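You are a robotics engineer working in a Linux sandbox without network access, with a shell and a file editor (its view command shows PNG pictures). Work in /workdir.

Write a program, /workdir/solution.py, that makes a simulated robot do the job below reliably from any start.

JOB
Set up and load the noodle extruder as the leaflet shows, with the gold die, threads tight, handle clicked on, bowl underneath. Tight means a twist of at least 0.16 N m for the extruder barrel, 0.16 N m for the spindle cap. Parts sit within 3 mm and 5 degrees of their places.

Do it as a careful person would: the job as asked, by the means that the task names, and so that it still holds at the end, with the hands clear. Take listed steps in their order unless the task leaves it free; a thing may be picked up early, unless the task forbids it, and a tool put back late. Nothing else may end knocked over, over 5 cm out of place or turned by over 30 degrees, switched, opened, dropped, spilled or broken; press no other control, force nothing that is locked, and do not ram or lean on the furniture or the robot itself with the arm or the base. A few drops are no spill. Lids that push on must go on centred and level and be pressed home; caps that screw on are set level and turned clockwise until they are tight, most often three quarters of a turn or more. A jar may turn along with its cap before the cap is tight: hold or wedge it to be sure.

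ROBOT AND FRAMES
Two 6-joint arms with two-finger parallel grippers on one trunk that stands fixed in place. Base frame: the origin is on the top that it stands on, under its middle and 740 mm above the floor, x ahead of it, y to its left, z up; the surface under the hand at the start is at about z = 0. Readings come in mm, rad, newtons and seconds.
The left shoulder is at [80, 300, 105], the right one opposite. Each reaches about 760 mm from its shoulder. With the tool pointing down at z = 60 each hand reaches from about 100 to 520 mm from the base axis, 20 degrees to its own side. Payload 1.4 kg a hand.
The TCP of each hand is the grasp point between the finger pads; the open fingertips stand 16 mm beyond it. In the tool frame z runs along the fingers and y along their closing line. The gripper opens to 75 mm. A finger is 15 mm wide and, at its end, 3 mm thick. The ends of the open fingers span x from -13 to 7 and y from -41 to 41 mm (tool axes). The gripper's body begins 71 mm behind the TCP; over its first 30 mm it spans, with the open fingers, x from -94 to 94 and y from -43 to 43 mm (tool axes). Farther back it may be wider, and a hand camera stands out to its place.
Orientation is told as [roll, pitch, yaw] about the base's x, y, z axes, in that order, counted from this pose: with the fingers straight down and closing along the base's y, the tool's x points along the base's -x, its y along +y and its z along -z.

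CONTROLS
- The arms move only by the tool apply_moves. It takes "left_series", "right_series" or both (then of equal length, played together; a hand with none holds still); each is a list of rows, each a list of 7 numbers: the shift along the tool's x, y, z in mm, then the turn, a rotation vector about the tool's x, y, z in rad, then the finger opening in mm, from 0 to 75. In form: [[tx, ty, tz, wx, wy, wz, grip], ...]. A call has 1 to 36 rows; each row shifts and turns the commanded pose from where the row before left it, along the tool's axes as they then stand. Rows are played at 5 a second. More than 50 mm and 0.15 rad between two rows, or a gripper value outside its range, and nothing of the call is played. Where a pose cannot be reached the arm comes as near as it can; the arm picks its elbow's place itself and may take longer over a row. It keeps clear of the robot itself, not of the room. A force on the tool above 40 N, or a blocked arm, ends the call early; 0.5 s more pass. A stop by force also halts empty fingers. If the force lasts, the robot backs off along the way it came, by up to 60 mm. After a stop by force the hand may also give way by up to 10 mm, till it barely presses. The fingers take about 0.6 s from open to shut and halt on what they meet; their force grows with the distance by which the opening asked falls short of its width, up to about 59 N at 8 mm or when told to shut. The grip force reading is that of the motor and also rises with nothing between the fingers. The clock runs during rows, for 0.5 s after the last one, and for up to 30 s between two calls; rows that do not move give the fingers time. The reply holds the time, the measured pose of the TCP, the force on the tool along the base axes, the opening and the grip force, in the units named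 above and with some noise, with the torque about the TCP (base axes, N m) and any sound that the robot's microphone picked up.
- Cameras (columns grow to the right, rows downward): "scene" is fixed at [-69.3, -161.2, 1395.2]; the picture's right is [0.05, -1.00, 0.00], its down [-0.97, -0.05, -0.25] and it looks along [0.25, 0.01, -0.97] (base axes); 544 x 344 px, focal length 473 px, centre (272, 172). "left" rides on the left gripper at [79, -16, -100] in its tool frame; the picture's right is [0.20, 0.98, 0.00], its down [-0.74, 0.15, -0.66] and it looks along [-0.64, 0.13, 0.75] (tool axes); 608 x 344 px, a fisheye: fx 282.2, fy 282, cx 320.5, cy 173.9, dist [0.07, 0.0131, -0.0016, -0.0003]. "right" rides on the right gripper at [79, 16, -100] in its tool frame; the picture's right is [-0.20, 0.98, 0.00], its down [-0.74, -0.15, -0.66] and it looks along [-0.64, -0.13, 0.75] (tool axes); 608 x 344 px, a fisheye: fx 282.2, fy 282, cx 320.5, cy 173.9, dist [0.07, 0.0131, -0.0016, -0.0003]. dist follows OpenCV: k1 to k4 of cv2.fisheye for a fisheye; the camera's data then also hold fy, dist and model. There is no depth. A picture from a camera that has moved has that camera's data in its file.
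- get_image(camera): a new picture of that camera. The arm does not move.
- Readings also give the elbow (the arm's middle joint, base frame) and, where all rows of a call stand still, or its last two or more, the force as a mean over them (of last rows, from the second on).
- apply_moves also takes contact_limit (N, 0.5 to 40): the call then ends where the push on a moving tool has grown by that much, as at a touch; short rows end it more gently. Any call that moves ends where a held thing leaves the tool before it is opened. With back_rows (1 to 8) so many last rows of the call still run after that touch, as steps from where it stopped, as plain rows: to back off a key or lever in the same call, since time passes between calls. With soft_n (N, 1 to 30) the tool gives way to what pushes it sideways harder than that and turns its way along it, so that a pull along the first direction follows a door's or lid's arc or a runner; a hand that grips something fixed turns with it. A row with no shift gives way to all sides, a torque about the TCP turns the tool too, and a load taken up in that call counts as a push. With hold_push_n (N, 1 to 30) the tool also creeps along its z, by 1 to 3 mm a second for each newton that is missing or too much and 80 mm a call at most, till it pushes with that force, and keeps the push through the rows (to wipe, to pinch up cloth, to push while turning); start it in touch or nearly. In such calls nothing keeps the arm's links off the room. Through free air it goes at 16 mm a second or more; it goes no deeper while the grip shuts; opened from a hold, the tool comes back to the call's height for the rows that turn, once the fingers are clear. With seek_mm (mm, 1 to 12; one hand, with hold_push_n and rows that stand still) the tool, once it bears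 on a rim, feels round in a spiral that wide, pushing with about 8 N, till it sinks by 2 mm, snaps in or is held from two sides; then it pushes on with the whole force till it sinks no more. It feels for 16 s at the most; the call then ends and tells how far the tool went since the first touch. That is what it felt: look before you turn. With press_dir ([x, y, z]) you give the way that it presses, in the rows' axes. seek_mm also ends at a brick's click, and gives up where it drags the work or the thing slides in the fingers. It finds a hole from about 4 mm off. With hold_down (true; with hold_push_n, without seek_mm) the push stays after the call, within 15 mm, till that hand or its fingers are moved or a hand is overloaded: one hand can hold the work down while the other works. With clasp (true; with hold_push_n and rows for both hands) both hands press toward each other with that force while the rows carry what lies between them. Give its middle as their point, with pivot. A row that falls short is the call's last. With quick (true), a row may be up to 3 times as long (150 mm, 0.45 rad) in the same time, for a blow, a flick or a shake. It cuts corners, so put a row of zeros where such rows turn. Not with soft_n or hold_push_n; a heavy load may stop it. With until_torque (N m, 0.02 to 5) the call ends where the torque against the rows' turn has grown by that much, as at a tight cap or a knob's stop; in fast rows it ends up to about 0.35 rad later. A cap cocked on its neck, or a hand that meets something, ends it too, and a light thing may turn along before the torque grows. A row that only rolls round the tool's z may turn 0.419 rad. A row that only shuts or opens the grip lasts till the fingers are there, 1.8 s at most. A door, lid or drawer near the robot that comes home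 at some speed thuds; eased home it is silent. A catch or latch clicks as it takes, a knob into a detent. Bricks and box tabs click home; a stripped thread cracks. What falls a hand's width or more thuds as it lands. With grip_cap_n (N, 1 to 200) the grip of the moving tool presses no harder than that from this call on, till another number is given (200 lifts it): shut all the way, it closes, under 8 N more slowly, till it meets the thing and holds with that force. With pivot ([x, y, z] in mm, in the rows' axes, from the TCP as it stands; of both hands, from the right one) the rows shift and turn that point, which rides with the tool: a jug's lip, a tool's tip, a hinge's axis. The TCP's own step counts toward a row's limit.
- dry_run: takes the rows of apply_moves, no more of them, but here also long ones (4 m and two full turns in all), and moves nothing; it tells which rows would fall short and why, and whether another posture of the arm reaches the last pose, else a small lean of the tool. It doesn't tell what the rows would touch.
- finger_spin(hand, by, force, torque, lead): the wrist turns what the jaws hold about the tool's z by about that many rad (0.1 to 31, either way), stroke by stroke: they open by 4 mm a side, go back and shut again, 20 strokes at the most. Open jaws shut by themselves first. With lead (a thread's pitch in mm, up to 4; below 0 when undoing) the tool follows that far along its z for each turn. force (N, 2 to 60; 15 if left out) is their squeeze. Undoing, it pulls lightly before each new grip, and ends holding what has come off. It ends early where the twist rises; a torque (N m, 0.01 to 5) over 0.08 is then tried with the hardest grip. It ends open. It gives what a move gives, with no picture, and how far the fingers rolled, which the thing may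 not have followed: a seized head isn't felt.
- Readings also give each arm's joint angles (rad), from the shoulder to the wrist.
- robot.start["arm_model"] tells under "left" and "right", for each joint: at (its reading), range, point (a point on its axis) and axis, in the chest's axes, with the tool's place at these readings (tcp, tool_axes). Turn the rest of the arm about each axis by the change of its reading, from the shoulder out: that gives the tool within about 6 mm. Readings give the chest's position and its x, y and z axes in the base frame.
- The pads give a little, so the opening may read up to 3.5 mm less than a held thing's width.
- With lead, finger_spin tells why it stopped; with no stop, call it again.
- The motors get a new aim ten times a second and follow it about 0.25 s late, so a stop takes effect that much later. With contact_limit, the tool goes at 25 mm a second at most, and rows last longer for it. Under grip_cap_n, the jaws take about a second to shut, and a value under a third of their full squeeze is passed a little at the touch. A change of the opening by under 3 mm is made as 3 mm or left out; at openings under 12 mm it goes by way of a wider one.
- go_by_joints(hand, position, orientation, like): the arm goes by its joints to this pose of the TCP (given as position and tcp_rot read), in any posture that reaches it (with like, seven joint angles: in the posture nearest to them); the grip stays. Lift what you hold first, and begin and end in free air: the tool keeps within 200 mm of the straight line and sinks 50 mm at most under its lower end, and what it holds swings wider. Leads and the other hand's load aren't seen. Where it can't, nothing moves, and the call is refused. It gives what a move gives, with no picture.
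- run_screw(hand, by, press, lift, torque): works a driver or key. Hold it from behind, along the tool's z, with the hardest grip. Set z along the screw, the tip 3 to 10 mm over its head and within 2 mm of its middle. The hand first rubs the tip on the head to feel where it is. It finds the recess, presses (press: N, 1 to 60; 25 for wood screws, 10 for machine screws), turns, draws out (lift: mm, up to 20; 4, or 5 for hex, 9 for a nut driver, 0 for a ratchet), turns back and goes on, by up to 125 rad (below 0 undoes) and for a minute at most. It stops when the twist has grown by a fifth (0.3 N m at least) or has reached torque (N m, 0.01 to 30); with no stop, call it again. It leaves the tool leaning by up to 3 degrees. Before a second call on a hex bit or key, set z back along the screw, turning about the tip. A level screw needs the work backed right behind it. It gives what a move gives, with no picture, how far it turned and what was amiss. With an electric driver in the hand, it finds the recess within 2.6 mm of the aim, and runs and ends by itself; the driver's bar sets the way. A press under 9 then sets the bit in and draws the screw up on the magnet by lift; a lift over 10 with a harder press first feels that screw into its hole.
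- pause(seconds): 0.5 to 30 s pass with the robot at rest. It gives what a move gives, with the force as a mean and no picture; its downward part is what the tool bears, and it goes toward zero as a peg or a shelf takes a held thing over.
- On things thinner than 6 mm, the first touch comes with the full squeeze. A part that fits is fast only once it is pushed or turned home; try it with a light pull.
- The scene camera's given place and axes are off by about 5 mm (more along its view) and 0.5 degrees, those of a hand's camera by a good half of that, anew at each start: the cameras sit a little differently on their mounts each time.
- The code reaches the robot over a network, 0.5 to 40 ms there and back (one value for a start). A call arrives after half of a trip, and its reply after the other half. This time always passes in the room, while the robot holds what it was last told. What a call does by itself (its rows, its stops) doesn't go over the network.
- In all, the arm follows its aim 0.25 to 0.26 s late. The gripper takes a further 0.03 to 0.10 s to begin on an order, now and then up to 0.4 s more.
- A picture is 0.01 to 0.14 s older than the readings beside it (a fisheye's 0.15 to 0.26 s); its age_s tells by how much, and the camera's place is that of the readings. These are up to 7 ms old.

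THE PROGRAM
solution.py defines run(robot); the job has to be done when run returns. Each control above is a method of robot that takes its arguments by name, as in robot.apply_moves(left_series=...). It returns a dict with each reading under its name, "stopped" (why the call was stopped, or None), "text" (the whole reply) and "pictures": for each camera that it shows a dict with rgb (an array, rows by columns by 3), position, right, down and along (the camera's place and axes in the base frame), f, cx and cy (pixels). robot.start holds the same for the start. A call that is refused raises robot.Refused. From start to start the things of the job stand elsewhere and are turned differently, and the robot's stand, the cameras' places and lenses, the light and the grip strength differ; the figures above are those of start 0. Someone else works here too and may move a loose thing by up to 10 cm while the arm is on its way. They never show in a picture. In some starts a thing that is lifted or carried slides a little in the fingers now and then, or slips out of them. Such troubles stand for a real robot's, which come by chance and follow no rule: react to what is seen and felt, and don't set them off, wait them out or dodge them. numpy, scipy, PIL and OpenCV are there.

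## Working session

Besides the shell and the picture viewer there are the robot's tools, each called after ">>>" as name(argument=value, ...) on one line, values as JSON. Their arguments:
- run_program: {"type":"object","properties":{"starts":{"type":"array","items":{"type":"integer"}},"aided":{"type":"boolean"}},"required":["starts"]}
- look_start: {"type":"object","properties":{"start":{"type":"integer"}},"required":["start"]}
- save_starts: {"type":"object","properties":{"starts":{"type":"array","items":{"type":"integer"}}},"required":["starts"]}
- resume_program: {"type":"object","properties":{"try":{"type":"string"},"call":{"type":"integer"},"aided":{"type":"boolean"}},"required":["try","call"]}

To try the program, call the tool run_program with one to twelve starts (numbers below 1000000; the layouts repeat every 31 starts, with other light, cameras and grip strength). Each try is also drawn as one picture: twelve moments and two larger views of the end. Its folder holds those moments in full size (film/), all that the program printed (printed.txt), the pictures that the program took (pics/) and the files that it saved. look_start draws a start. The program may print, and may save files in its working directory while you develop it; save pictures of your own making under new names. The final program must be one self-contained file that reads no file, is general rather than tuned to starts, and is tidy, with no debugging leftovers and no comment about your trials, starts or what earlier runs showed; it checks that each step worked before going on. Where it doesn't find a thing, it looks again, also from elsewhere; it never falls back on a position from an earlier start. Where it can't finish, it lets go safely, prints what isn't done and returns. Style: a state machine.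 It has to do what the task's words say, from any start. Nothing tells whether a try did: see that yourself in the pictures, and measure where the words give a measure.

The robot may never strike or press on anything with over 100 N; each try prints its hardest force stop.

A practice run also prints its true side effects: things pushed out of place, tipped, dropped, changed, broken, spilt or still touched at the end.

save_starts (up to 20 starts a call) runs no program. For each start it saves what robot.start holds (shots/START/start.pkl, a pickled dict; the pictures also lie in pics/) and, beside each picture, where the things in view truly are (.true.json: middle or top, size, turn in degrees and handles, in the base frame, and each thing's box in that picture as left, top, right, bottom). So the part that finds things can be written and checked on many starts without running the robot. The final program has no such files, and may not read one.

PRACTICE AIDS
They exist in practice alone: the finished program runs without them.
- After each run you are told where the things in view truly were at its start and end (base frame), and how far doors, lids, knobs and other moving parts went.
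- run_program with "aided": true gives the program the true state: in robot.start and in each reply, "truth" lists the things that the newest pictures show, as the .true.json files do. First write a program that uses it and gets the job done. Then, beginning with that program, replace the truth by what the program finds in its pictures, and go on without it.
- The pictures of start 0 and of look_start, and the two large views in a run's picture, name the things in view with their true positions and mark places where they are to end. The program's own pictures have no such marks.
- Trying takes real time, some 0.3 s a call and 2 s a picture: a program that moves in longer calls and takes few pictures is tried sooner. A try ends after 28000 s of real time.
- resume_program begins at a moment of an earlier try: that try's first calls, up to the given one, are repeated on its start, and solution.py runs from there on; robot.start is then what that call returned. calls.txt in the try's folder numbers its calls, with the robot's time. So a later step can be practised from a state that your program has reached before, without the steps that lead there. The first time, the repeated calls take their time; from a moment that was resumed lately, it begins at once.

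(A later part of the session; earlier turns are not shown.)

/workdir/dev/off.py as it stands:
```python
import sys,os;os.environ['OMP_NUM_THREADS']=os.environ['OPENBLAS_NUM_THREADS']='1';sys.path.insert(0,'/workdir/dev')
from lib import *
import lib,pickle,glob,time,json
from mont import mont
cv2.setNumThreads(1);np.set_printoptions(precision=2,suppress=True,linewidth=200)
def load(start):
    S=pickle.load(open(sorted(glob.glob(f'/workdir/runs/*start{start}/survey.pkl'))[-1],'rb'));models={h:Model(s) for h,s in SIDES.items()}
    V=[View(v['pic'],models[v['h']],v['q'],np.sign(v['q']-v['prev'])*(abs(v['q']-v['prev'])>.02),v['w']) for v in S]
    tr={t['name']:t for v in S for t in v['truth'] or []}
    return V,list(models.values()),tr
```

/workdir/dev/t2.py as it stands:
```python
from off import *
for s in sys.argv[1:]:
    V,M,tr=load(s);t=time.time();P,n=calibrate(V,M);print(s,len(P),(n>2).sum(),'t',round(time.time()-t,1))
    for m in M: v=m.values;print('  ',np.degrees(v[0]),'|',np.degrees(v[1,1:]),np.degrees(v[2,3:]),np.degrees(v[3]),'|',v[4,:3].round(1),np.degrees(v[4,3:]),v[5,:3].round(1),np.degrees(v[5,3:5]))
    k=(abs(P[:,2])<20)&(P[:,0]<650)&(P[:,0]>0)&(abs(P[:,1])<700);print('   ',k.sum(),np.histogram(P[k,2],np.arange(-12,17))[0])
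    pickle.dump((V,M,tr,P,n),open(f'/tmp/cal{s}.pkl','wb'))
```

```bash
cd /workdir; cat runs/028*/out.txt | head; cd dev; python3 t2.py 37 38 39 33 > /tmp/a & python3 t2.py 40 41 42 > /tmp/b; wait; cat /tmp/a /tmp/b
```

```text
37 848 403 t 6.0
   [-0.13  1.02 -0.33  1.55  0.09 -2.55] | [0.05 0.02 0.2  0.35 0.  ] [0.15 0.22 0.02] [-0.16  0.    0.    0.   -0.08 -0.09] | [-0.9 -0.9 -3.4] [ 0.09 -0.43 -0.07] [-0.6  2.4  0.1] [ 0.02 -0.2 ]
   [-0.78  0.64  0.42  1.5   2.52 -3.92] | [0.01 0.04 0.11 0.06 0.01] [0.25 0.17 0.05] [-0.11  0.    0.    0.   -0.04 -0.07] | [ 1.1 -0.7 -3.9] [-0.39  0.03  0.33] [ 0.6 -2.3 -0.1] [-0.05  0.2 ]
    150 [ 0  1  1  0  2  4  3  2  4  9  5 14  8 10 12  9  5  5  6  5  6  2  4  6  2  3  3  1]
38 847 429 t 5.8
   [ 3.02  0.11  0.28  3.54 -1.77 -0.88] | [0.04 0.01 0.19 0.13 0.02] [0.13 0.21 0.05] [-0.11  0.    0.    0.   -0.02 -0.05] | [-0.6 -1.  -2.7] [-0.01 -0.26 -0.1 ] [ 4.   2.6 -0.9] [0.29 0.26]
   [ 2.94  0.64 -0.16 -5.22  0.28  0.81] | [ 0.04  0.06  0.12  0.09 -0.  ] [-0.15  0.31 -0.08] [ 0.08  0.    0.    0.    0.31 -0.04] | [ 1.5 -1.2  3.7] [-0.05 -0.05 -0.19] [-4.  -2.6  0.9] [-0.   -0.26]
    134 [ 0  1  1  2  1  3  1  1  1 12 12  9  8  6  5  5  1  7  5  9  4  7  3  6  6  3  1  5]
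39 838 403 t 6.0
   [-0.6   0.35  0.25  0.89 -0.66 -1.25] | [ 0.05 -0.01  0.32  0.28  0.  ] [0.12 0.21 0.02] [-0.11  0.    0.    0.   -0.03 -0.03] | [ 1.8 -3.2  1.9] [-0.46  0.12  0.13] [-0.8 -0.2 -0.2] [-0.12 -0.05]
   [-0.62  0.41  0.48  3.4  -0.32 -1.25] | [0.03 0.12 0.13 0.19 0.01] [0.07 0.18 0.01] [-0.18  0.    0.    0.   -0.03 -0.02] | [ 2.  -1.6 -0.2] [-0.05  0.    0.01] [1.  0.2 0.2] [0.19 0.08]
    168 [ 0  0  1  1  0  4  1  1  5  5  5 11 12 15 11  5 10  5  9  6  6  3  4  7  5  6  5  5]
33 578 247 t 3.3
   [-2.97 -2.45 -2.33 -4.97 -0.29  2.42] | [ 0.1  -0.19 -1.18  0.    0.1 ] [-0.14 -0.19  0.55] [-0.32  0.    0.    0.35  0.44 -1.21] | [ 4.6 12.9 -9.1] [ 0.58  0.19 -0.31] [-3.4  3.6 -5.3] [2.14 1.19]
   [-2.05 -0.16 -0.62  0.58  0.69  1.01] | [ 0.05  0.09  0.25  0.07 -0.01] [-0.02  0.14 -0.08] [-0.16  0.    0.   -0.05 -0.12 -0.04] | [ 1.7 -1.  -0.2] [-0.48  0.19 -0.02] [ 3.4 -3.6  5.3] [-0.44 -1.19]
    23 [1 0 0 0 0 0 0 0 0 0 0 0 0 1 0 0 1 0 2 0 0 0 1 1 1 5 2 0]
40 968 501 t 6.0
   [-0.31  0.48  0.24  1.57  0.6  -0.83] | [0.04 0.06 0.17 0.28 0.  ] [0.13 0.16 0.02] [-0.08  0.    0.    0.   -0.06 -0.03] | [-1.8  3.   4.6] [0.03 0.03 0.18] [-0.4 -0.9 -0.2] [-0.08  0.2 ]
   [-0.31  0.94  0.55  1.21  0.73  2.35] | [ 0.04  0.05  0.15  0.14 -0.  ] [ 0.17  0.2  -0.04] [-0.1   0.    0.   -0.   -0.06 -0.06] | [-1.7  1.   3.3] [-0.03 -0.02 -0.14] [0.4 0.9 0.2] [ 0.14 -0.2 ]
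    180 [ 0  1  0  2  1  1  3  4  3  7  6 30 17 11 18 13  9  6  7  2  5  4  2  1  3  1  4  3]
41 810 371 t 6.0
   [-0.86  0.84  0.2  -0.95  3.11 -0.3 ] | [ 0.05 -0.03  0.25  0.27 -0.  ] [ 0.13  0.16 -0.02] [-0.09  0.    0.    0.   -0.06 -0.06] | [ 3.5  0.6 -4.2] [ 0.11  0.05 -0.1 ] [-0.3 -1.8  0.7] [-0.3   0.08]
   [ 0.31  0.67  0.26 -0.51 -1.31 -3.17] | [ 0.03  0.09  0.13  0.25 -0.01] [ 0.1   0.13 -0.03] [-0.14  0.    0.    0.   -0.07 -0.09] | [0.6 1.2 5.9] [-0.18  0.04  0.32] [ 0.4  1.7 -0.7] [ 0.08 -0.07]
    214 [ 1  2  1  2  4  5  4  3 12 12 20 13 24  4  7  7  6  7  8  6  5  6  6  2  6  4  3  5]
42 908 490 t 7.1
   [-0.45  0.79  0.12 -4.38  0.98  6.46] | [0.05 0.03 0.26 0.18 0.  ] [-0.2   0.17  0.02] [-0.03  0.    0.    0.    0.19 -0.08] | [-1.6  1.7 -3.2] [-0.19  0.14 -0.4 ] [-0.6  0.5 -0.8] [ 0.09 -0.48]
   [-0.38  0.04  0.47 -3.66 -0.03 -0.13] | [0.04 0.1  0.12 0.2  0.  ] [0.17 0.22 0.01] [-0.09  0.    0.    0.   -0.05 -0.09] | [ 3.3 -1.4  1.9] [-0.13  0.08 -0.08] [ 0.6 -0.5  0.8] [0.17 0.48]
    167 [ 0  1  0  0  3  2  2  3  9 12 19 21 20 14  4  7  6  8  4  4  2  4  3  1  2  0  1  2]
```

```bash
cd /workdir; ls; ls src dev; wc -l src/* dev/*.py; cat build.py; cat src/00_head.py src/10_geometry.py src/20_shapes.py
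```

```text
build.py
dev
pics
runs
shots
solution.py
src
start0
view
dev:
W0.pkl
__pycache__
cal.py
cal2.py
choose.py
ex.py
f1.py
f2.py
f3.py
fiterr.py
kin.py
lib.py
m1.pkl
m2.py
m3.py
meas.py
mont.py
mot.py
off.py
pl.py
sfm.py
sfm0.pkl
sfm0b.pkl
show.py
sid.py
sid2.py
survey.py
t1.py
t2.py
t3.py
vis.py
x0.pkl

src:
00_head.py
10_geometry.py
20_shapes.py
30_kinematics.py
40_calibration.py
    25 src/00_head.py
    80 src/10_geometry.py
    91 src/20_shapes.py
    96 src/30_kinematics.py
   227 src/40_calibration.py
   114 dev/cal.py
    23 dev/cal2.py
    46 dev/choose.py
    88 dev/ex.py
    23 dev/f1.py
    14 dev/f2.py
    49 dev/f3.py
    34 dev/fiterr.py
    43 dev/kin.py
   527 dev/lib.py
    14 dev/m2.py
    32 dev/m3.py
    40 dev/meas.py
    15 dev/mont.py
    66 dev/mot.py
    10 dev/off.py
    60 dev/pl.py
    88 dev/sfm.py
     9 dev/show.py
    28 dev/sid.py
    11 dev/sid2.py
    25 dev/survey.py
    11 dev/t1.py
     6 dev/t2.py
    10 dev/t3.py
    90 dev/vis.py
  1995 total
import glob,sys
parts=[open(f).read().strip('\n') for f in sorted(glob.glob('/workdir/src/[0-9]*.py'))]
text='\n\n\n'.join(parts)+'\n'
open('/workdir/dev/lib.py','w').write(text)
if len(sys.argv)>1: open('/workdir/solution.py','w').write(text)
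"""Sets up and loads the noodle extruder in the order of its leaflet.

The hand cameras survey the table, which also calibrates the arms. Parts are
found and measured by fitting edge models to the pictures. A state machine then
takes each part through finding, picking, placing, fastening and checking.

Lengths are in mm, angles in rad, forces in N. A pose is a 4 x 4 matrix; most
functions also take whole stacks of them.
"""
import itertools
from dataclasses import dataclass, field

import cv2
import numpy as np
from scipy import ndimage, sparse
from scipy.sparse.csgraph import connected_components, dijkstra
from scipy.spatial import ConvexHull, cKDTree
from scipy.spatial.transform import Rotation

DEG = np.pi / 180
X, Y, Z = np.eye(3)


class Setback(Exception):
    """A move or a check did not come out as planned."""
# ------------------------------------------------------------------ geometry

def norm(v):
    return np.sqrt((v * v).sum(-1))


def unit(v):
    return v / (norm(v)[..., None] + 1e-12)


def skew(v):
    s = np.zeros(v.shape + (3,))
    s[..., 2, 1], s[..., 0, 2], s[..., 1, 0] = v[..., 0], v[..., 1], v[..., 2]
    return s - np.swapaxes(s, -1, -2)


def shift(v):
    v = np.asarray(v, float)
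    pose = np.zeros(v.shape[:-1] + (4, 4)) + np.eye(4)
    pose[..., :3, 3] = v
    return pose


def turn(axis, angle):
    """The rotation about a unit axis through the origin."""
    angle, k = np.asarray(angle, float)[..., None, None], skew(axis)
    matrix = np.sin(angle) * k + (1 - np.cos(angle)) * (k @ k)
    pose = np.zeros(matrix.shape[:-2] + (4, 4)) + np.eye(4)
    pose[..., :3, :3] += matrix
    return pose


def spin(vector):
    return turn(unit(vector), norm(vector))


def rotvec(pose):
    return Rotation.from_matrix(pose[..., :3, :3]).as_rotvec()


def inverse(pose):
    return np.linalg.inv(pose)


def apply(pose, points):
    return np.asarray(points, float) @ np.swapaxes(pose[..., :3, :3], -1, -2) + (
        pose[..., None, :3, 3] if pose.ndim > 2 else pose[:3, 3])


def about(point, pose):
    """The same rotation, about an axis through the point."""
    return shift(point) @ pose @ shift(-np.asarray(point))


def between(a, b):
    """The shortest rotation that takes direction a to direction b."""
    axis = np.cross(a, b)
    return turn(unit(axis) if norm(axis) > 1e-9 else X, np.arctan2(norm(axis), a @ b))


def line(a, b, step):
    """Poses along the straight way from a to b, without a."""
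    twist, way = rotvec(inverse(a) @ b), b[:3, 3] - a[:3, 3]
    count = int(np.ceil(max(norm(way), 300 * norm(twist), 1e-3) / step))
    t = np.arange(1, count + 1)[:, None] / count
    return shift(t * way) @ a @ spin(t * twist)


def tilt_of(pose):
    return np.arccos(np.clip(pose[..., 2, 2], -1, 1))


def heading_of(vector):
    return np.arctan2(vector[..., 1], vector[..., 0])


def segment_distance(points, a, b):
    way = b - a
    t = np.clip(((points - a) * way).sum(-1) / (way * way).sum(-1), 0, 1)
    return norm(points - a - t[..., None] * way)
# -------------------------------------------------------------------- shapes

class Lathe:
    """A solid of revolution about z, from its profile of (radius, height)."""

    def __init__(self, profile, rims=(), at=(0, 0, 0), outline=True):
        self.profile, self.at = np.array(profile, float), np.array(at, float)
        self.rims, self.outline = rims, outline

    def edges(self, eye, step):
        """Points and directions along the rims and the outline seen from eye."""
        eye, points, along = eye - self.at, [np.zeros((0, 3))], [np.zeros((0, 3))]
        for r, z in self.profile[list(self.rims)]:
            a = np.linspace(0, 2 * np.pi, max(10, int(6.28 * r / step)), endpoint=False)
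            points.append(np.c_[r * np.cos(a), r * np.sin(a), z + 0 * a])
            along.append(np.c_[-np.sin(a), np.cos(a), 0 * a])
        for (r0, z0), (r1, z1) in zip(self.profile, self.profile[1:]):
            if z1 <= z0 or not self.outline:
                continue
            cosine = (r0 - (r1 - r0) * (z0 - eye[2]) / (z1 - z0)) / (norm(eye[:2]) + 1e-9)
            count = int(np.hypot(r1 - r0, z1 - z0) / step + 0.5)
            if abs(cosine) >= 1 or not count:
                continue
            t = (np.arange(count)[:, None] + 0.5) / count
            for a in heading_of(eye) + np.arccos(cosine) * np.array([1, -1]):
                radial = np.array([np.cos(a), np.sin(a), 0])
                way = (r1 - r0) * radial + (z1 - z0) * Z
                points.append(r0 * radial + z0 * Z + t * way)
                along.append(np.tile(unit(way), (count, 1)))
        return np.vstack(points) + self.at, np.vstack(along)

    def hides(self, eye, points):
        """Which of the points this solid hides from the eye."""
        d, e = points - eye, eye - self.at
        (r0, z0), (r1, z1) = self.profile[:-1].T[..., None], self.profile[1:].T[..., None]
        far, flat = 1 - 1.5 / norm(d), z0 == z1
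        with np.errstate(all="ignore"):
            t = (z0 - e[2]) / d[:, 2]
            r = np.hypot(e[0] + t * d[:, 0], e[1] + t * d[:, 1])
            hit = flat & (t > 0) & (t < far) & ((r - r0) * (r - r1) < 0)
            slope = (r1 - r0) / (z1 - z0)
            r = r0 + slope * (e[2] - z0)
            a = d[:, 0] ** 2 + d[:, 1] ** 2 - (slope * d[:, 2]) ** 2
            b = d[:, :2] @ e[:2] - r * slope * d[:, 2]
            root = np.sqrt(b * b - a * (e[:2] @ e[:2] - r * r))
            for t in ((-b - root) / a, (root - b) / a):
                z = e[2] + t * d[:, 2]
                hit |= (t > 0) & (t < far - 0.02) & ((z - z0) * (z - z1) < 0)
        return hit.any(0)

    def distance(self, points):
        """Signed distance to the cylinder around the solid."""
        p, (r, z) = points - self.at, self.profile.T
        out = np.hypot(p[..., 0], p[..., 1]) - r.max()
        up = np.abs(p[..., 2] - (z.max() + z.min()) / 2) - np.ptp(z) / 2
        return np.hypot(np.maximum(out, 0), np.maximum(up, 0)) + np.minimum(np.maximum(out, up), 0)


class Convex:
    """The convex hull of some points, grown by a margin."""

    def __init__(self, corners, margin=0.0):
        self.corners = np.array(corners, float)
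        self.planes = np.unique(ConvexHull(self.corners).equations.round(6), axis=0)
        self.planes[:, 3] -= margin

    def hides(self, eye, points):
        rate = (points - eye) @ self.planes[:, :3].T + 1e-12
        t = -(self.planes[:, :3] @ eye + self.planes[:, 3]) / rate
        enter = np.where(rate < 0, t, 0).max(1)
        return np.maximum(enter, 0) < np.where(rate > 0, t, 1).min(1).clip(max=1)


class Box(Convex):
    def __init__(self, low, high, drawn=True):
        super().__init__(list(itertools.product(*zip(low, high))), -0.1)
        self.low, self.high, self.drawn = np.array(low, float), np.array(high, float), drawn

    def edges(self, eye, step):
        points, along = [np.zeros((0, 3))], [np.zeros((0, 3))]
        for axis, size in enumerate(self.high - self.low):
            if self.drawn and size > 30:
                run = np.arange(step / 2, size, step)[:, None] * np.eye(3)[axis]
                starts = self.corners[self.corners[:, axis] == self.low[axis]]
                points.append((starts[:, None] + run).reshape(-1, 3))
                along.append(np.tile(np.eye(3)[axis], (len(points[-1]), 1)))
        return np.vstack(points), np.vstack(along)

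    def distance(self, points):
        out = np.abs(points - (self.low + self.high) / 2) - (self.high - self.low) / 2
        return norm(np.maximum(out, 0)) + np.minimum(out.max(-1), 0)
```

```bash
cd /workdir; cat src/30_kinematics.py src/40_calibration.py
```

```text
# ---------------------------------------------------------------- kinematics

SIDES = {"left": 1.0, "right": -1.0}
DOWN = turn(Y, np.pi)
TOOL = DOWN @ shift([44, 0, 166.3])
LOWEST = np.array([-2.58, -1.536, 0.5, -1.536, -1.536, -2.059])
HIGHEST = np.array([2.58, 2.059, 3.054, 1.536, 1.536, 2.059])
STIFFNESS = np.array([80, 80, 80, 10, 10, 10.0])  # N m / rad
JOINT_AXES = np.array([Z, Y, Y, Y, X, Z])


def link_frames(side, q):
    """The frames of the six joints and of the tool, stacked along axis -3."""
    offsets = [[60, 300 * side, 105], [20, 0, 0], [0, 0, 264], [245, 0, 60], [0, 0, -74], [0, 0, 0]]
    steps = shift(offsets) @ turn(JOINT_AXES, q - np.array([0, 0, 90, 90, 0, 0]) * DEG)
    frames = list(itertools.accumulate(np.moveaxis(steps, -3, 0), np.matmul))
    return np.stack(frames + [frames[-1] @ TOOL], -3)


def forward(side, q):
    return link_frames(side, q)[..., -1, :, :]


def backward(side, pose):
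    """The joint angles for a tool pose; NaN where it is too far away."""
    hand = pose @ inverse(TOOL)
    wrist = hand[..., :3, 3] - [60, 300 * side, 105]
    yaw = heading_of(wrist)
    local = turn(Z, -yaw) @ hand
    pitch = np.arctan2(local[..., 0, 2], local[..., 2, 2])
    sway = -np.arcsin(np.clip(local[..., 1, 2], -1, 1))
    roll = np.arctan2(local[..., 1, 0], local[..., 1, 1])
    out = norm(wrist[..., :2]) - 20 + 74 * np.sin(pitch)
    up = wrist[..., 2] + 74 * np.cos(pitch)
    forearm = np.hypot(245, 60)
    with np.errstate(invalid="ignore"):
        bend = np.arccos((out ** 2 + up ** 2 - 264 ** 2 - forearm ** 2) / (2 * 264 * forearm))
    lift = np.arctan2(out, up) - np.arctan2(forearm * np.sin(bend), 264 + forearm * np.cos(bend))
    elbow = bend + np.arctan2(60, 245)
    return np.stack([yaw, lift, elbow, (pitch - lift - elbow) % (2 * np.pi) - np.pi, sway, roll], -1)


def joint_room(q):
    """How far the joints are from their nearest limit."""
    return np.nan_to_num(np.minimum(q - LOWEST, HIGHEST - q).min(-1), nan=-1)


def joint_axes(frames):
    """Directions of the joints' axes, and a point on each."""
    return (frames[..., :6, :3, :3] @ JOINT_AXES[..., None])[..., 0], frames[..., :6, :3, 3]


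def joint_torques(frames, point, force):
    """The torques (N m) that a force at a point puts on the joints."""
    axes, origins = joint_axes(frames)
    return (np.cross(point[..., None, :] - origins, np.asarray(force)[..., None, :]) * axes).sum(-1) / 1000


def gravity_torques(frames):
    origins = np.moveaxis(frames[..., :3, 3], -2, 0)
    hand = origins[6] + frames[..., 6, :3, :3] @ np.array([-30, 0, -90])
    masses = [(1.4, (origins[1] + origins[2]) / 2), (1.0, (origins[2] + origins[3]) / 2),
              (0.45, (origins[3] + origins[4]) / 2), (0.35, origins[4]), (0.8, hand)]
    return sum(joint_torques(frames, centre, -9.81 * mass * Z) * (np.arange(6) <= link)
               for link, (mass, centre) in enumerate(masses, 1))


def camera_mount(side):
    """The hand camera's nominal pose in the tool frame."""
    right, along = np.array([0.2025 * side, 0.9793, 0]), np.array([-0.643, 0.1335 * side, 0.7541])
    mount = shift([79, -16 * side, -100.2])
    mount[:3, :3] = Rotation.from_matrix(np.c_[right, np.cross(along, right), along]).as_matrix()
    return mount


def hand_balls(side, opening):
    """Balls (x, y, z, radius) in the tool frame that cover the gripper."""
    finger = np.array([(4, 1.5, 14, 2), (-3, 1.5, 14, 2), (3, 2.5, 7, 3), (-8, 2.5, 7, 3), (2, 3, 0, 4),
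                       (-14, 3, 0, 4), (1, 4, -8, 5), (-20, 4, -8, 5), (0, 6, -17, 7), (-28, 5, -17, 6),
                       (-1, 8, -27, 8), (-37, 7, -27, 7), (-4, 11, -38, 11), (-30, 11, -40, 11),
                       (-55, 11, -46, 11), (-85, 12, -55, 13), (-5, 12, -54, 13)]) + [0, opening / 2, 0, 0]
    body = [(x, y, -82, 15) for x in (-82, -44, -6) for y in (-30, 0, 30)]
    body += [(-44, 0, z, 31) for z in (-105, -135, -165)]
    body += [(88, -18 * side, -110, 22), (45, -9 * side, -120, 14), (10, 0, -122, 14)]
    return np.vstack([finger, finger * [1, -1, 1, 1], body])


def hand_solids(opening, margin):
    """Convex pieces in the tool frame that hide things from the hand's camera."""
    tip = [(6.6, 0, 16), (6.6, 2.8, 16), (-4, 0, 16), (-4, 2.8, 16)]
    waist = [(6.6, 0, -11), (6.6, 7.3, -11), (-28, 0, -11), (-28, 7.3, -11)]
    root = [(6.6, 0, -48), (6.6, 23, -48), (-60, 0, -48), (-60, 23, -48)]
    slide = [(x, y, z) for x in (6.6, -97) for y in (0, 24) for z in (-48, -72)]
    pieces = [np.array(piece) + [0, opening / 2, 0] for piece in (tip + waist, waist + root, slide)]
    body = list(itertools.product((-94, 12), (-43, 43), (-101, -69)))
    return [Convex(piece * [1, s, 1], margin) for piece in pieces for s in (1, -1)] + [Convex(body, margin)]
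# --------------------------------------------------- cameras and calibration

class Model:
    """Where an arm's tool and camera truly are at given joint readings.

    The rows of `values` are: joint offsets, bending per N m, play taken up by
    gravity, play taken up by the last move, camera mount, arm base.
    """
    SPREAD = np.array([[1.5 * DEG] * 6,
                       np.array([1e-3, 0.08, 0.08, 0.2, 0.2, 0.2]) * DEG,
                       np.array([1e-3, 1e-3, 1e-3, 0.15, 0.15, 0.15]) * DEG,
                       [0.1 * DEG] * 6,
                       [3, 3, 3, 0.4 * DEG, 0.4 * DEG, 0.4 * DEG],
                       [4, 4, 4, 0.7 * DEG, 0.7 * DEG, 1e-5]])

    def __init__(self, side):
        self.side, self.foot = side, np.array([60, 300 * side, 0])
        self.set_values(np.zeros((6, 6)))

    def set_values(self, values):
        self.values = values
        self.mount = camera_mount(self.side) @ shift(values[4, :3]) @ spin(values[4, 3:])
        self.base = shift(values[5, :3]) @ about(self.foot, spin(values[5, 3:]))

    def terms(self, q, way=0):
        load = gravity_torques(link_frames(self.side, q))
        return np.stack([np.ones_like(q), load - [0, 6, 5.5, 0, 0, 0], np.tanh(load / 0.08),
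                         way * (np.abs(load) < 0.15)], -2)

    def bias(self, q, way=0):
        return (self.values[:4] * self.terms(q, way)).sum(-2)

    def frames(self, q, way=0):
        return self.base @ link_frames(self.side, q + self.bias(q, way))

    def tool(self, q, way=0):
        return self.frames(q, way)[..., -1, :, :]

    def joints(self, pose):
        """The readings at which the tool truly is at the pose."""
        q = backward(self.side, inverse(self.base) @ pose)
        return q - self.bias(q - self.values[0])


class View:
    """A hand camera's picture and the state of its arm at the time."""

    def __init__(self, picture, model, q, way, opening):
        self.rgb = np.ascontiguousarray(picture["rgb"], np.uint8)
        self.focal = np.array([picture["f"], picture["fy"]])
        self.centre, self.bend = np.array([picture["cx"], picture["cy"]]), picture["dist"]
        self.size = np.array(self.rgb.shape[1::-1])
        self.lab = cv2.cvtColor(self.rgb.astype(np.float32) / 255, cv2.COLOR_RGB2Lab)
        self.model, self.q, self.way = model, q, way
        self.hand = hand_solids(opening, 1.3)
        self.place(model.tool(q, way))

    def place(self, tool):
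        self.tool, self.camera = tool, tool @ self.model.mount
        self.eye = self.camera[:3, 3]

    def stretch(self, angle):
        return 1 + angle ** 2 * np.polyval(self.bend[::-1], angle ** 2)

    def project(self, points):
        local = (points - self.eye) @ self.camera[:3, :3]
        off_axis = norm(local[..., :2]) + 1e-9
        angle = np.minimum(np.arctan2(off_axis, local[..., 2]), 1.5)
        return self.centre + self.focal * local[..., :2] * (angle * self.stretch(angle) / off_axis)[..., None]

    def rays(self, pixels):
        """Unit directions in the camera's frame."""
        flat = (pixels - self.centre) / self.focal
        angle = norm(flat)
        for _ in range(8):
            angle = norm(flat) / self.stretch(angle)
        return np.c_[unit(flat) * np.sin(angle)[:, None], np.cos(angle)]

    def shows(self, points):
        """Which points lie in the picture and not behind the hand."""
        pixels = self.project(points)
        inside = ((pixels > 3) & (pixels < self.size - 4)).all(1) & (norm(pixels - self.centre) < 325)
        local = apply(inverse(self.tool), points)
        return inside & ~np.any([solid.hides(self.model.mount[:3, 3], local) for solid in self.hand], 0)

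    def features(self):
        """Rays and descriptors of the SIFT features beside the hand."""
        sift = cv2.SIFT_create(1200, contrastThreshold=0.012)
        grid = np.mgrid[2:self.size[0]:4, 2:self.size[1]:4].T
        free = self.shows(apply(self.camera, 600 * self.rays(grid.reshape(-1, 2)))).reshape(grid.shape[:2])
        mask = cv2.erode(free.astype(np.uint8), np.ones((5, 5))).repeat(4, 0).repeat(4, 1)
        keys, words = sift.detectAndCompute(cv2.cvtColor(self.rgb, cv2.COLOR_RGB2GRAY), mask)
        if len(keys) < 2:
            return np.tile(Z, (2, 1)), np.zeros((2, 128), np.float32)
        return self.rays(np.array([key.pt for key in keys]) - 0.25), np.sqrt(words / words.sum(1, keepdims=True))


def match_features(a, b):
    likeness = a @ b.T
    index, best = np.arange(len(a)), likeness.argmax(1)
    first, mutual = likeness[index, best], likeness.argmax(0)[best] == index
    likeness[index, best] = 0
    good = mutual & (first > 0.88) & (1 - first < 0.72 * (1 - likeness.max(1)))
    return index[good], best[good]


def agreeing(a, b):
    """Which pairs of rays fit one relative camera pose, whatever it is."""
    if len(a) >= 14:
        inliers = cv2.findEssentialMat(a[:, :2] / a[:, 2:], b[:, :2] / b[:, 2:], np.eye(3), cv2.USAC_FAST, 0.99, 0.005)[1]
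        if inliers is not None and inliers.sum() >= 13:
            return inliers.ravel() > 0
    return False


def link_tracks(views, rays, matches, tolerance):
    """Chains the matches that fit the camera poses: view, track and ray of each sighting."""
    start = np.cumsum([0] + [len(r) for r in rays])
    links = [np.zeros((0, 2), int)]
    for (i, j), (a, b) in matches.items():
        ray_a, ray_b = rays[i][a] @ views[i].camera[:3, :3].T, rays[j][b] @ views[j].camera[:3, :3].T
        base = unit(views[j].eye - views[i].eye)
        normal = unit(np.cross(base, ray_a))
        good = ((np.abs((normal * ray_b).sum(1)) < tolerance) & (ray_a @ base > ray_b @ base - tolerance)
                & ((np.cross(base, ray_b) * normal).sum(1) > 0))
        if tolerance > 0.05:
            good[good] = agreeing(rays[i][a[good]], rays[j][b[good]])
        if good.sum() >= 5:
            links.append(np.c_[a[good] + start[i], b[good] + start[j]])
    links = np.vstack(links)
    graph = sparse.coo_matrix((np.ones(len(links)), links.T), shape=(start[-1], start[-1]))
    track = connected_components(graph, directed=False)[1]
    view = np.repeat(np.arange(len(views)), np.diff(start))
    length = np.bincount(track)
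    distinct = np.bincount(np.unique(track * len(views) + view) // len(views))
    kept = np.flatnonzero(((length > 1) & (length == distinct))[track])
    kept = kept[np.argsort(track[kept], kind="stable")]
    return view[kept], np.unique(track[kept], return_inverse=True)[1], np.vstack(rays)[kept]


def camera_twists(view, slack):
    """Places a view by its model; returns how its camera moves with the model's values and its joints."""
    model = view.model
    frames = model.frames(view.q + slack, view.way)
    view.place(frames[-1])
    axes, origins = joint_axes(frames)
    joints = np.vstack([np.cross(origins, axes).T, axes.T])
    own, none = view.camera[:3, :3], np.zeros((3, 3))
    mount = np.block([[own, skew(view.eye) @ own], [none, own]])
    base = np.block([[np.eye(3), skew(model.foot)], [none, np.eye(3)]])
    return np.hstack([joints * term for term in model.terms(view.q, view.way)] + [mount, base]), joints


def adjust_bundle(views, models, slack, sightings, scales, slack_spread):
    """Fits the arm models to feature tracks; returns the well-seen points.

    A point is held as a direction from its first camera and a nearness, so that
    far things help too. `slack` is each view's own small error in the joints.
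    """
    view, track, ray = sightings
    count, tracks, shared = len(views), track.max() + 1, 36 * len(models)
    across = unit(np.cross(ray, Y))
    basis = np.stack([across, np.cross(ray, across)], 1) * views[0].focal[0]
    total = sparse.csr_matrix((np.ones(len(track)), (track, np.arange(len(track)))))
    first = np.searchsorted(track, np.arange(tracks))
    prior = np.r_[np.tile(Model.SPREAD.ravel(), len(models)), np.full(6 * count, slack_spread)] ** -2.0
    rows, direction = np.arange(len(track) + 1), None
    for scale in scales:
        twists = np.zeros((count, 6, len(prior)))
        for i, v in enumerate(views):
            at, own = 36 * models.index(v.model), shared + 6 * i
            twists[i, :, at:at + 36], twists[i, :, own:own + 6] = camera_twists(v, slack[i])
        twists = twists.reshape(6 * count, -1)
        cameras = np.array([v.camera for v in views])[view]
        eyes, plane = cameras[:, :3, 3], basis @ np.swapaxes(cameras[:, :3, :3], 1, 2)
        seen, offset = np.einsum("nij,nj->ni", cameras[:, :3, :3], ray), eyes[first][track] - eyes
        if direction is None:
            direction = seen[first]
            miss, gain = (np.einsum("nij,nj->ni", plane, v) for v in (direction[track], offset))
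            nearness = np.clip(-(total @ (miss * gain).sum(1)) / (total @ norm(gain) ** 2 + 1e-9), 1e-4, 1 / 80)
        near = nearness[track, None]
        sight = direction[track] + near * offset
        miss = np.einsum("nij,nj->ni", plane, unit(sight))
        error = norm(miss)
        weight = (1 + (error / scale) ** 2) ** -0.75 / max(0.5, scale / 2) * ((sight * seen).sum(1) > 0)
        slope = (plane - miss[..., None] * unit(sight)[:, None]) * (weight / norm(sight))[:, None, None]
        tangent = np.swapaxes(plane[first], 1, 2) / views[0].focal[0]
        by_point = np.concatenate([slope @ tangent[track], slope @ offset[..., None] / 1000], 2)
        by_camera = np.concatenate([-slope * near[..., None], slope @ skew(sight + near * eyes)], 2)
        blocks = (total @ (np.swapaxes(by_point, 1, 2) @ by_point).reshape(-1, 9)).reshape(-1, 3, 3)
        give = sparse.bsr_matrix((np.linalg.inv(blocks + 0.01 * np.eye(3)), rows[:tracks], rows[:tracks + 1]))
        by_point = sparse.bsr_matrix((by_point, track, rows)).tocsr()
        by_camera = sparse.bsr_matrix((by_camera, view, rows), shape=(2 * len(view), 6 * count)).tocsr()
        residual, coupling = (miss * weight[:, None]).ravel(), by_camera.T @ by_point
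        normal = (by_camera.T @ by_camera - coupling @ give @ coupling.T).toarray()
        gradient = by_camera.T @ residual - coupling @ (give @ (by_point.T @ residual))
        state = np.concatenate([m.values.ravel() for m in models] + [slack.ravel()])
        step = -np.linalg.solve(twists.T @ normal @ twists + np.diag(prior), twists.T @ gradient + prior * state)
        for model, change in zip(models, step[:shared].reshape(-1, 6, 6)):
            model.set_values(model.values + change)
        slack += step[shared:].reshape(-1, 6)
        moved = twists @ step
        change = -(give @ (by_point.T @ residual + coupling.T @ moved)).reshape(-1, 3)
        moved = moved.reshape(-1, 6)[view[first]]
        nearness = nearness + change[:, 2] / 1000
        direction = (direction + np.einsum("nij,nj->ni", tangent, change[:, :2])
                     - nearness[:, None] * (moved[:, :3] + np.cross(moved[:, 3:], eyes[first])))
        nearness, direction = np.clip(nearness / norm(direction), -1e-3, 1 / 60), unit(direction)
    parallax = nearness * np.maximum.reduceat(norm(np.cross(offset, direction[track])), first)
    good = (total @ (error > 1.0) == 0) & (parallax > 0.25)
    return (eyes[first] + direction / np.maximum(nearness, 1e-5)[:, None])[good], np.bincount(track)[good]


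def calibrate(views, models):
    """Fits the arm models to the views; returns feature points and how often each was seen."""
    rays, words = zip(*(view.features() for view in views))
    matches = {(i, j): match_features(words[i], words[j]) for i, j in itertools.combinations(range(len(views)), 2)}
    slack = np.zeros((len(views), 6))
    for tolerance, scales, spread in ((0.18, (30, 20, 12, 8, 5, 3), 0.03), (0.03, (4, 3, 2, 1.5, 1.5), 0.1),
                                      (0.01, (1.5, 1, 1, 1, 1, 1), 0.12)):
        sightings = link_tracks(views, rays, matches, tolerance)
        if len(sightings[0]) < 100:
            raise Setback("too few features to calibrate the arms")
        points, seen = adjust_bundle(views, models, slack, sightings, scales, spread * DEG)
    for view, own in zip(views, slack):
        view.place(view.model.tool(view.q + own, view.way))
    return points, seen
```

```bash
cd /workdir; cat dev/survey.py dev/off.py dev/t2.py dev/mont.py; cat dev/m3.py
```

```text
import sys;sys.path.insert(0,'/workdir/dev')
from lib import *
import pickle
SURVEY=np.array([[-8,-8,118,81,44,-89],[-4,-34,128,75,48,-101],[-69,-16,133,75,60,-82],[-63,-35,122,73,24,-50],[-45,-18,108,82,-18,-57],[-83,-31,117,81,16,63],[48,-17,111,81,-8,2],[12,-26,116,78,-2,27],[-51,-8,131,-26,15,64],[-9,-21,137,18,-57,99],[8,-30,133,56,-58,85],[61,-33,137,65,-52,90],[-35,18,58,79,-19,89],[-58,-3,95,72,21,70],[44,-6,98,79,-39,-43],[81,-29,121,78,-19,-69],[34,-34,115,69,-14,-25]])*DEG
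PARK=np.array([15,-20,100,70,0,0])*DEG
def canon(s,q): return np.array([-s*q[0],q[1],q[3],q[4],s*(q[5]-np.pi/2),s*q[6]])
def run(robot):
    sys.stdout=open('out.txt','w');out=[];last=robot.start
    for h,s in SIDES.items():
        q=canon(s,robot.start[h+'_joint angles']);cmd=forward(s,q)
        cmd[:3,3]=robot.start[h+'_position']
        out.append(dict(h=h,q=q,prev=q,pic=robot.start['pictures'][h],w=75.,truth=robot.start.get('truth')))
        for i,g in enumerate(np.vstack([SURVEY,PARK])*[s,1,1,1,s,s]):
            for n in range(1,99):
                P=forward(s,q+(g-q)*np.linspace(0,1,n+1)[:,None]);P[0]=cmd;D=inverse(P[:-1])@P[1:]
                if norm(D[:,:3,3]).max()<46 and norm(rotvec(D)).max()<.14: break
            rows=np.c_[D[:,:3,3],rotvec(D),np.full(n,75.)].tolist()+[[0.]*6+[75.]]
            r=robot.apply_moves(**{h+'_series':rows});cmd=P[-1]
            if r['stopped'] or 'reach' in r['text']: print(h,i,r['text'])
            if i<len(SURVEY):
                p=robot.get_image(camera=h);out.append(dict(h=h,q=canon(s,r[h+'_joint angles']),prev=q,pic=p['pictures'][h],w=r[h+'_grip_width'],truth=p.get('truth'),read=(r[h+'_position'],r[h+'_tcp_rot']),keys=list(p)))
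            q=g
    pickle.dump(out,open('survey.pkl','wb'))
if __name__=='__main__':
    for q in np.vstack([SURVEY,PARK]): B=hand_balls(1,75);P=apply(forward(1,q),B[:,:3]);print(forward(1,q)[:3,3].round(),forward(1,q)[:3,2].round(2),P.min(0).round(),P.max(0).round())
import sys,os;os.environ['OMP_NUM_THREADS']=os.environ['OPENBLAS_NUM_THREADS']='1';sys.path.insert(0,'/workdir/dev')
from lib import *
import lib,pickle,glob,time,json
from mont import mont
cv2.setNumThreads(1);np.set_printoptions(precision=2,suppress=True,linewidth=200)
def load(start):
    S=pickle.load(open(sorted(glob.glob(f'/workdir/runs/*start{start}/survey.pkl'))[-1],'rb'));models={h:Model(s) for h,s in SIDES.items()}
    V=[View(v['pic'],models[v['h']],v['q'],np.sign(v['q']-v['prev'])*(abs(v['q']-v['prev'])>.02),v['w']) for v in S]
    tr={t['name']:t for v in S for t in v['truth'] or []}
    return V,list(models.values()),tr
from off import *
for s in sys.argv[1:]:
    V,M,tr=load(s);t=time.time();P,n=calibrate(V,M);print(s,len(P),(n>2).sum(),'t',round(time.time()-t,1))
    for m in M: v=m.values;print('  ',np.degrees(v[0]),'|',np.degrees(v[1,1:]),np.degrees(v[2,3:]),np.degrees(v[3]),'|',v[4,:3].round(1),np.degrees(v[4,3:]),v[5,:3].round(1),np.degrees(v[5,3:5]))
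    k=(abs(P[:,2])<20)&(P[:,0]<650)&(P[:,0]>0)&(abs(P[:,1])<700);print('   ',k.sum(),np.histogram(P[k,2],np.arange(-12,17))[0])
    pickle.dump((V,M,tr,P,n),open(f'/tmp/cal{s}.pkl','wb'))
import sys,cv2,numpy as np,os
# usage: mont.py out cols scale files...
def mont(out,ims,cols,scale=1,labels=None):
    L=[]
    for i,im in enumerate(ims):
        if scale!=1: im=cv2.resize(im,None,fx=scale,fy=scale,interpolation=cv2.INTER_CUBIC if scale>1 else cv2.INTER_AREA)
        im=im.copy()
        if labels: cv2.putText(im,str(labels[i]),(4,16),0,0.5,(0,0,255),1,cv2.LINE_AA)
        L.append(im)
    H=max(i.shape[0] for i in L);W=max(i.shape[1] for i in L)
    L=[cv2.copyMakeBorder(i,0,H-i.shape[0],0,W-i.shape[1],0) for i in L]
    while len(L)%cols: L.append(np.zeros_like(L[0]))
    cv2.imwrite(out,np.vstack([np.hstack(L[i:i+cols]) for i in range(0,len(L),cols)]))
if __name__=='__main__':
    f=sys.argv[4:];mont(sys.argv[1],[cv2.imread(x) for x in f],int(sys.argv[2]),float(sys.argv[3]),[os.path.basename(x)[:-4] for x in f])
from meas import *
import meas
V2,Ms=pickle.load(open('/workdir/dev/m1.pkl','rb'))
for v,w in zip(V,V2): v['C']=w['C']
# world alignment from the stand
Mt=T(rz(np.radians(-90.8)),[300,-34,0])@tr(0,5,0)
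W=Mt@inv(Ms);print(W,np.degrees(lg(W[:3,:3])));pickle.dump(W,open('/workdir/dev/W0.pkl','wb'))
for v in V: v['C']=W@v['C']
def axpose(c,ax,h):
    z=np.array(ax,float);z/=np.linalg.norm(z);x=np.cross([0,1,.1],z);x/=np.linalg.norm(x);return T(np.c_[x,np.cross(z,x),z],np.array(c)-z*h/2)
def barrel(rc,hc,rb,ri,H,rci): return [Lathe([(rci,0),(rc,0),(rc,hc),(rb,hc),(rb,H),(ri,H),(ri,hc),(rci,hc),(rci,0)],[0,1,2,3,4,5])]
def cap(rc,hc,rn,hn,rs,hs,rt,H,rci): return [Lathe([(0,hc-3),(rci,hc-3),(rci,0),(rc,0),(rc,hc),(rn,hc),(rn,hn),(rs,hn),(rs,hs),(rt,hs),(rt,H),(0,H)],[2,3,4,6,10])]
def die(r,ri,H,f): return [Lathe([(0,0),(r,0),(r,H),(ri,H),(ri,f),(0,f)])]
def piston(r,h,rk,H): return [Lathe([(0,0),(r,0),(r,h),(rk,h),(rk,H),(0,H)])]
def dough(r,H,c): return [Lathe([(0,0),(r-c,0),(r,c),(r,H-c),(r-c,H),(0,H)],[2,3])]
def bowl(r,H,r1,r2,r3,r4,rf): return [Lathe([(0,0),(rf,0),(r1,7),(r2,14),(r3,21),(r4,29),(r,H),(r-2,H),(r2,17),(0,6)],[1,6,7])]
def handle(rh,H,w,z0,z1,L): return [Lathe([(0,0),(rh,0),(rh,H),(0,H)]),Box([rh-2,-w,z0],[L,w,z1]),Box([-L,-w,z0],[2-rh,w,z1])]
out=[]
def near(c,dm): return [v for v in V if np.linalg.norm(v['C'][:3,3]-c)<dm and 20<proj(v['p'],v['C'],c)[0]<590 and 0<proj(v['p'],v['C'],c)[1]<260]
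RS=[8,6,6,4,4,4,3,3,3,3,2.5,2.5,2,2,2]
for name,make,d,M,ids,fx in [
 ('barrel',barrel,dict(rc=30.5,hc=15,rb=25,ri=23,H=78,rci=27),axpose([355,121,36],[-.08,1,-.09],78),[47,52,57,62,133],['H']),
 ('cap',cap,dict(rc=29,hc=26,rn=10,hn=35,rs=5,hs=80,rt=4,H=92,rci=26),axpose([241,127,24],[.96,.08,-.26],92),[72,77,82,108,133],['H']),
 ('die',die,dict(r=22.5,ri=20.5,H=22,f=3),T(np.eye(3),[439,204,0]),[87,52,92,123,57],[]),
 ('piston',piston,dict(r=22,h=9,rk=7,H=24),T(np.eye(3),[346,-182,8]),[143,148,153,37,32],[]),
 ('dough',dough,dict(r=19,H=62,c=3),T(np.eye(3),[247,-182,8]),[27,22,32,37,153],['c']),
 ('bowl',bowl,dict(r=50,H=37,r1=31,r2=39,r3=44,r4=48,rf=22),axpose([382,-480,23],[.15,-.1,1],37),[173,178,183,163,42],['H']),
 ('handle',handle,dict(rh=12,H=22,w=6.5,z0=9,z1=21,L=55),T(np.eye(3),[300,-351,8]),[158,163,168,173,37],[])]:
    print(name);c=tf(M,[0,0,d['H']/2]);vs=near(c,330)
    M,d=fitall(make,d,M,vs,[1,1,1,1,1,1],RS,fixdims=fx,camfree=.15);print('   centre',tf(M,[0,0,d['H']/2]),len(vs))
    out+=[overlay(v['p'],v['C'],[(make(**d),M)],300,step=3) for v in sel(ids)]
mont('/workdir/view/a.png',out[:20],5);mont('/workdir/view/b.png',out[20:],5)
```

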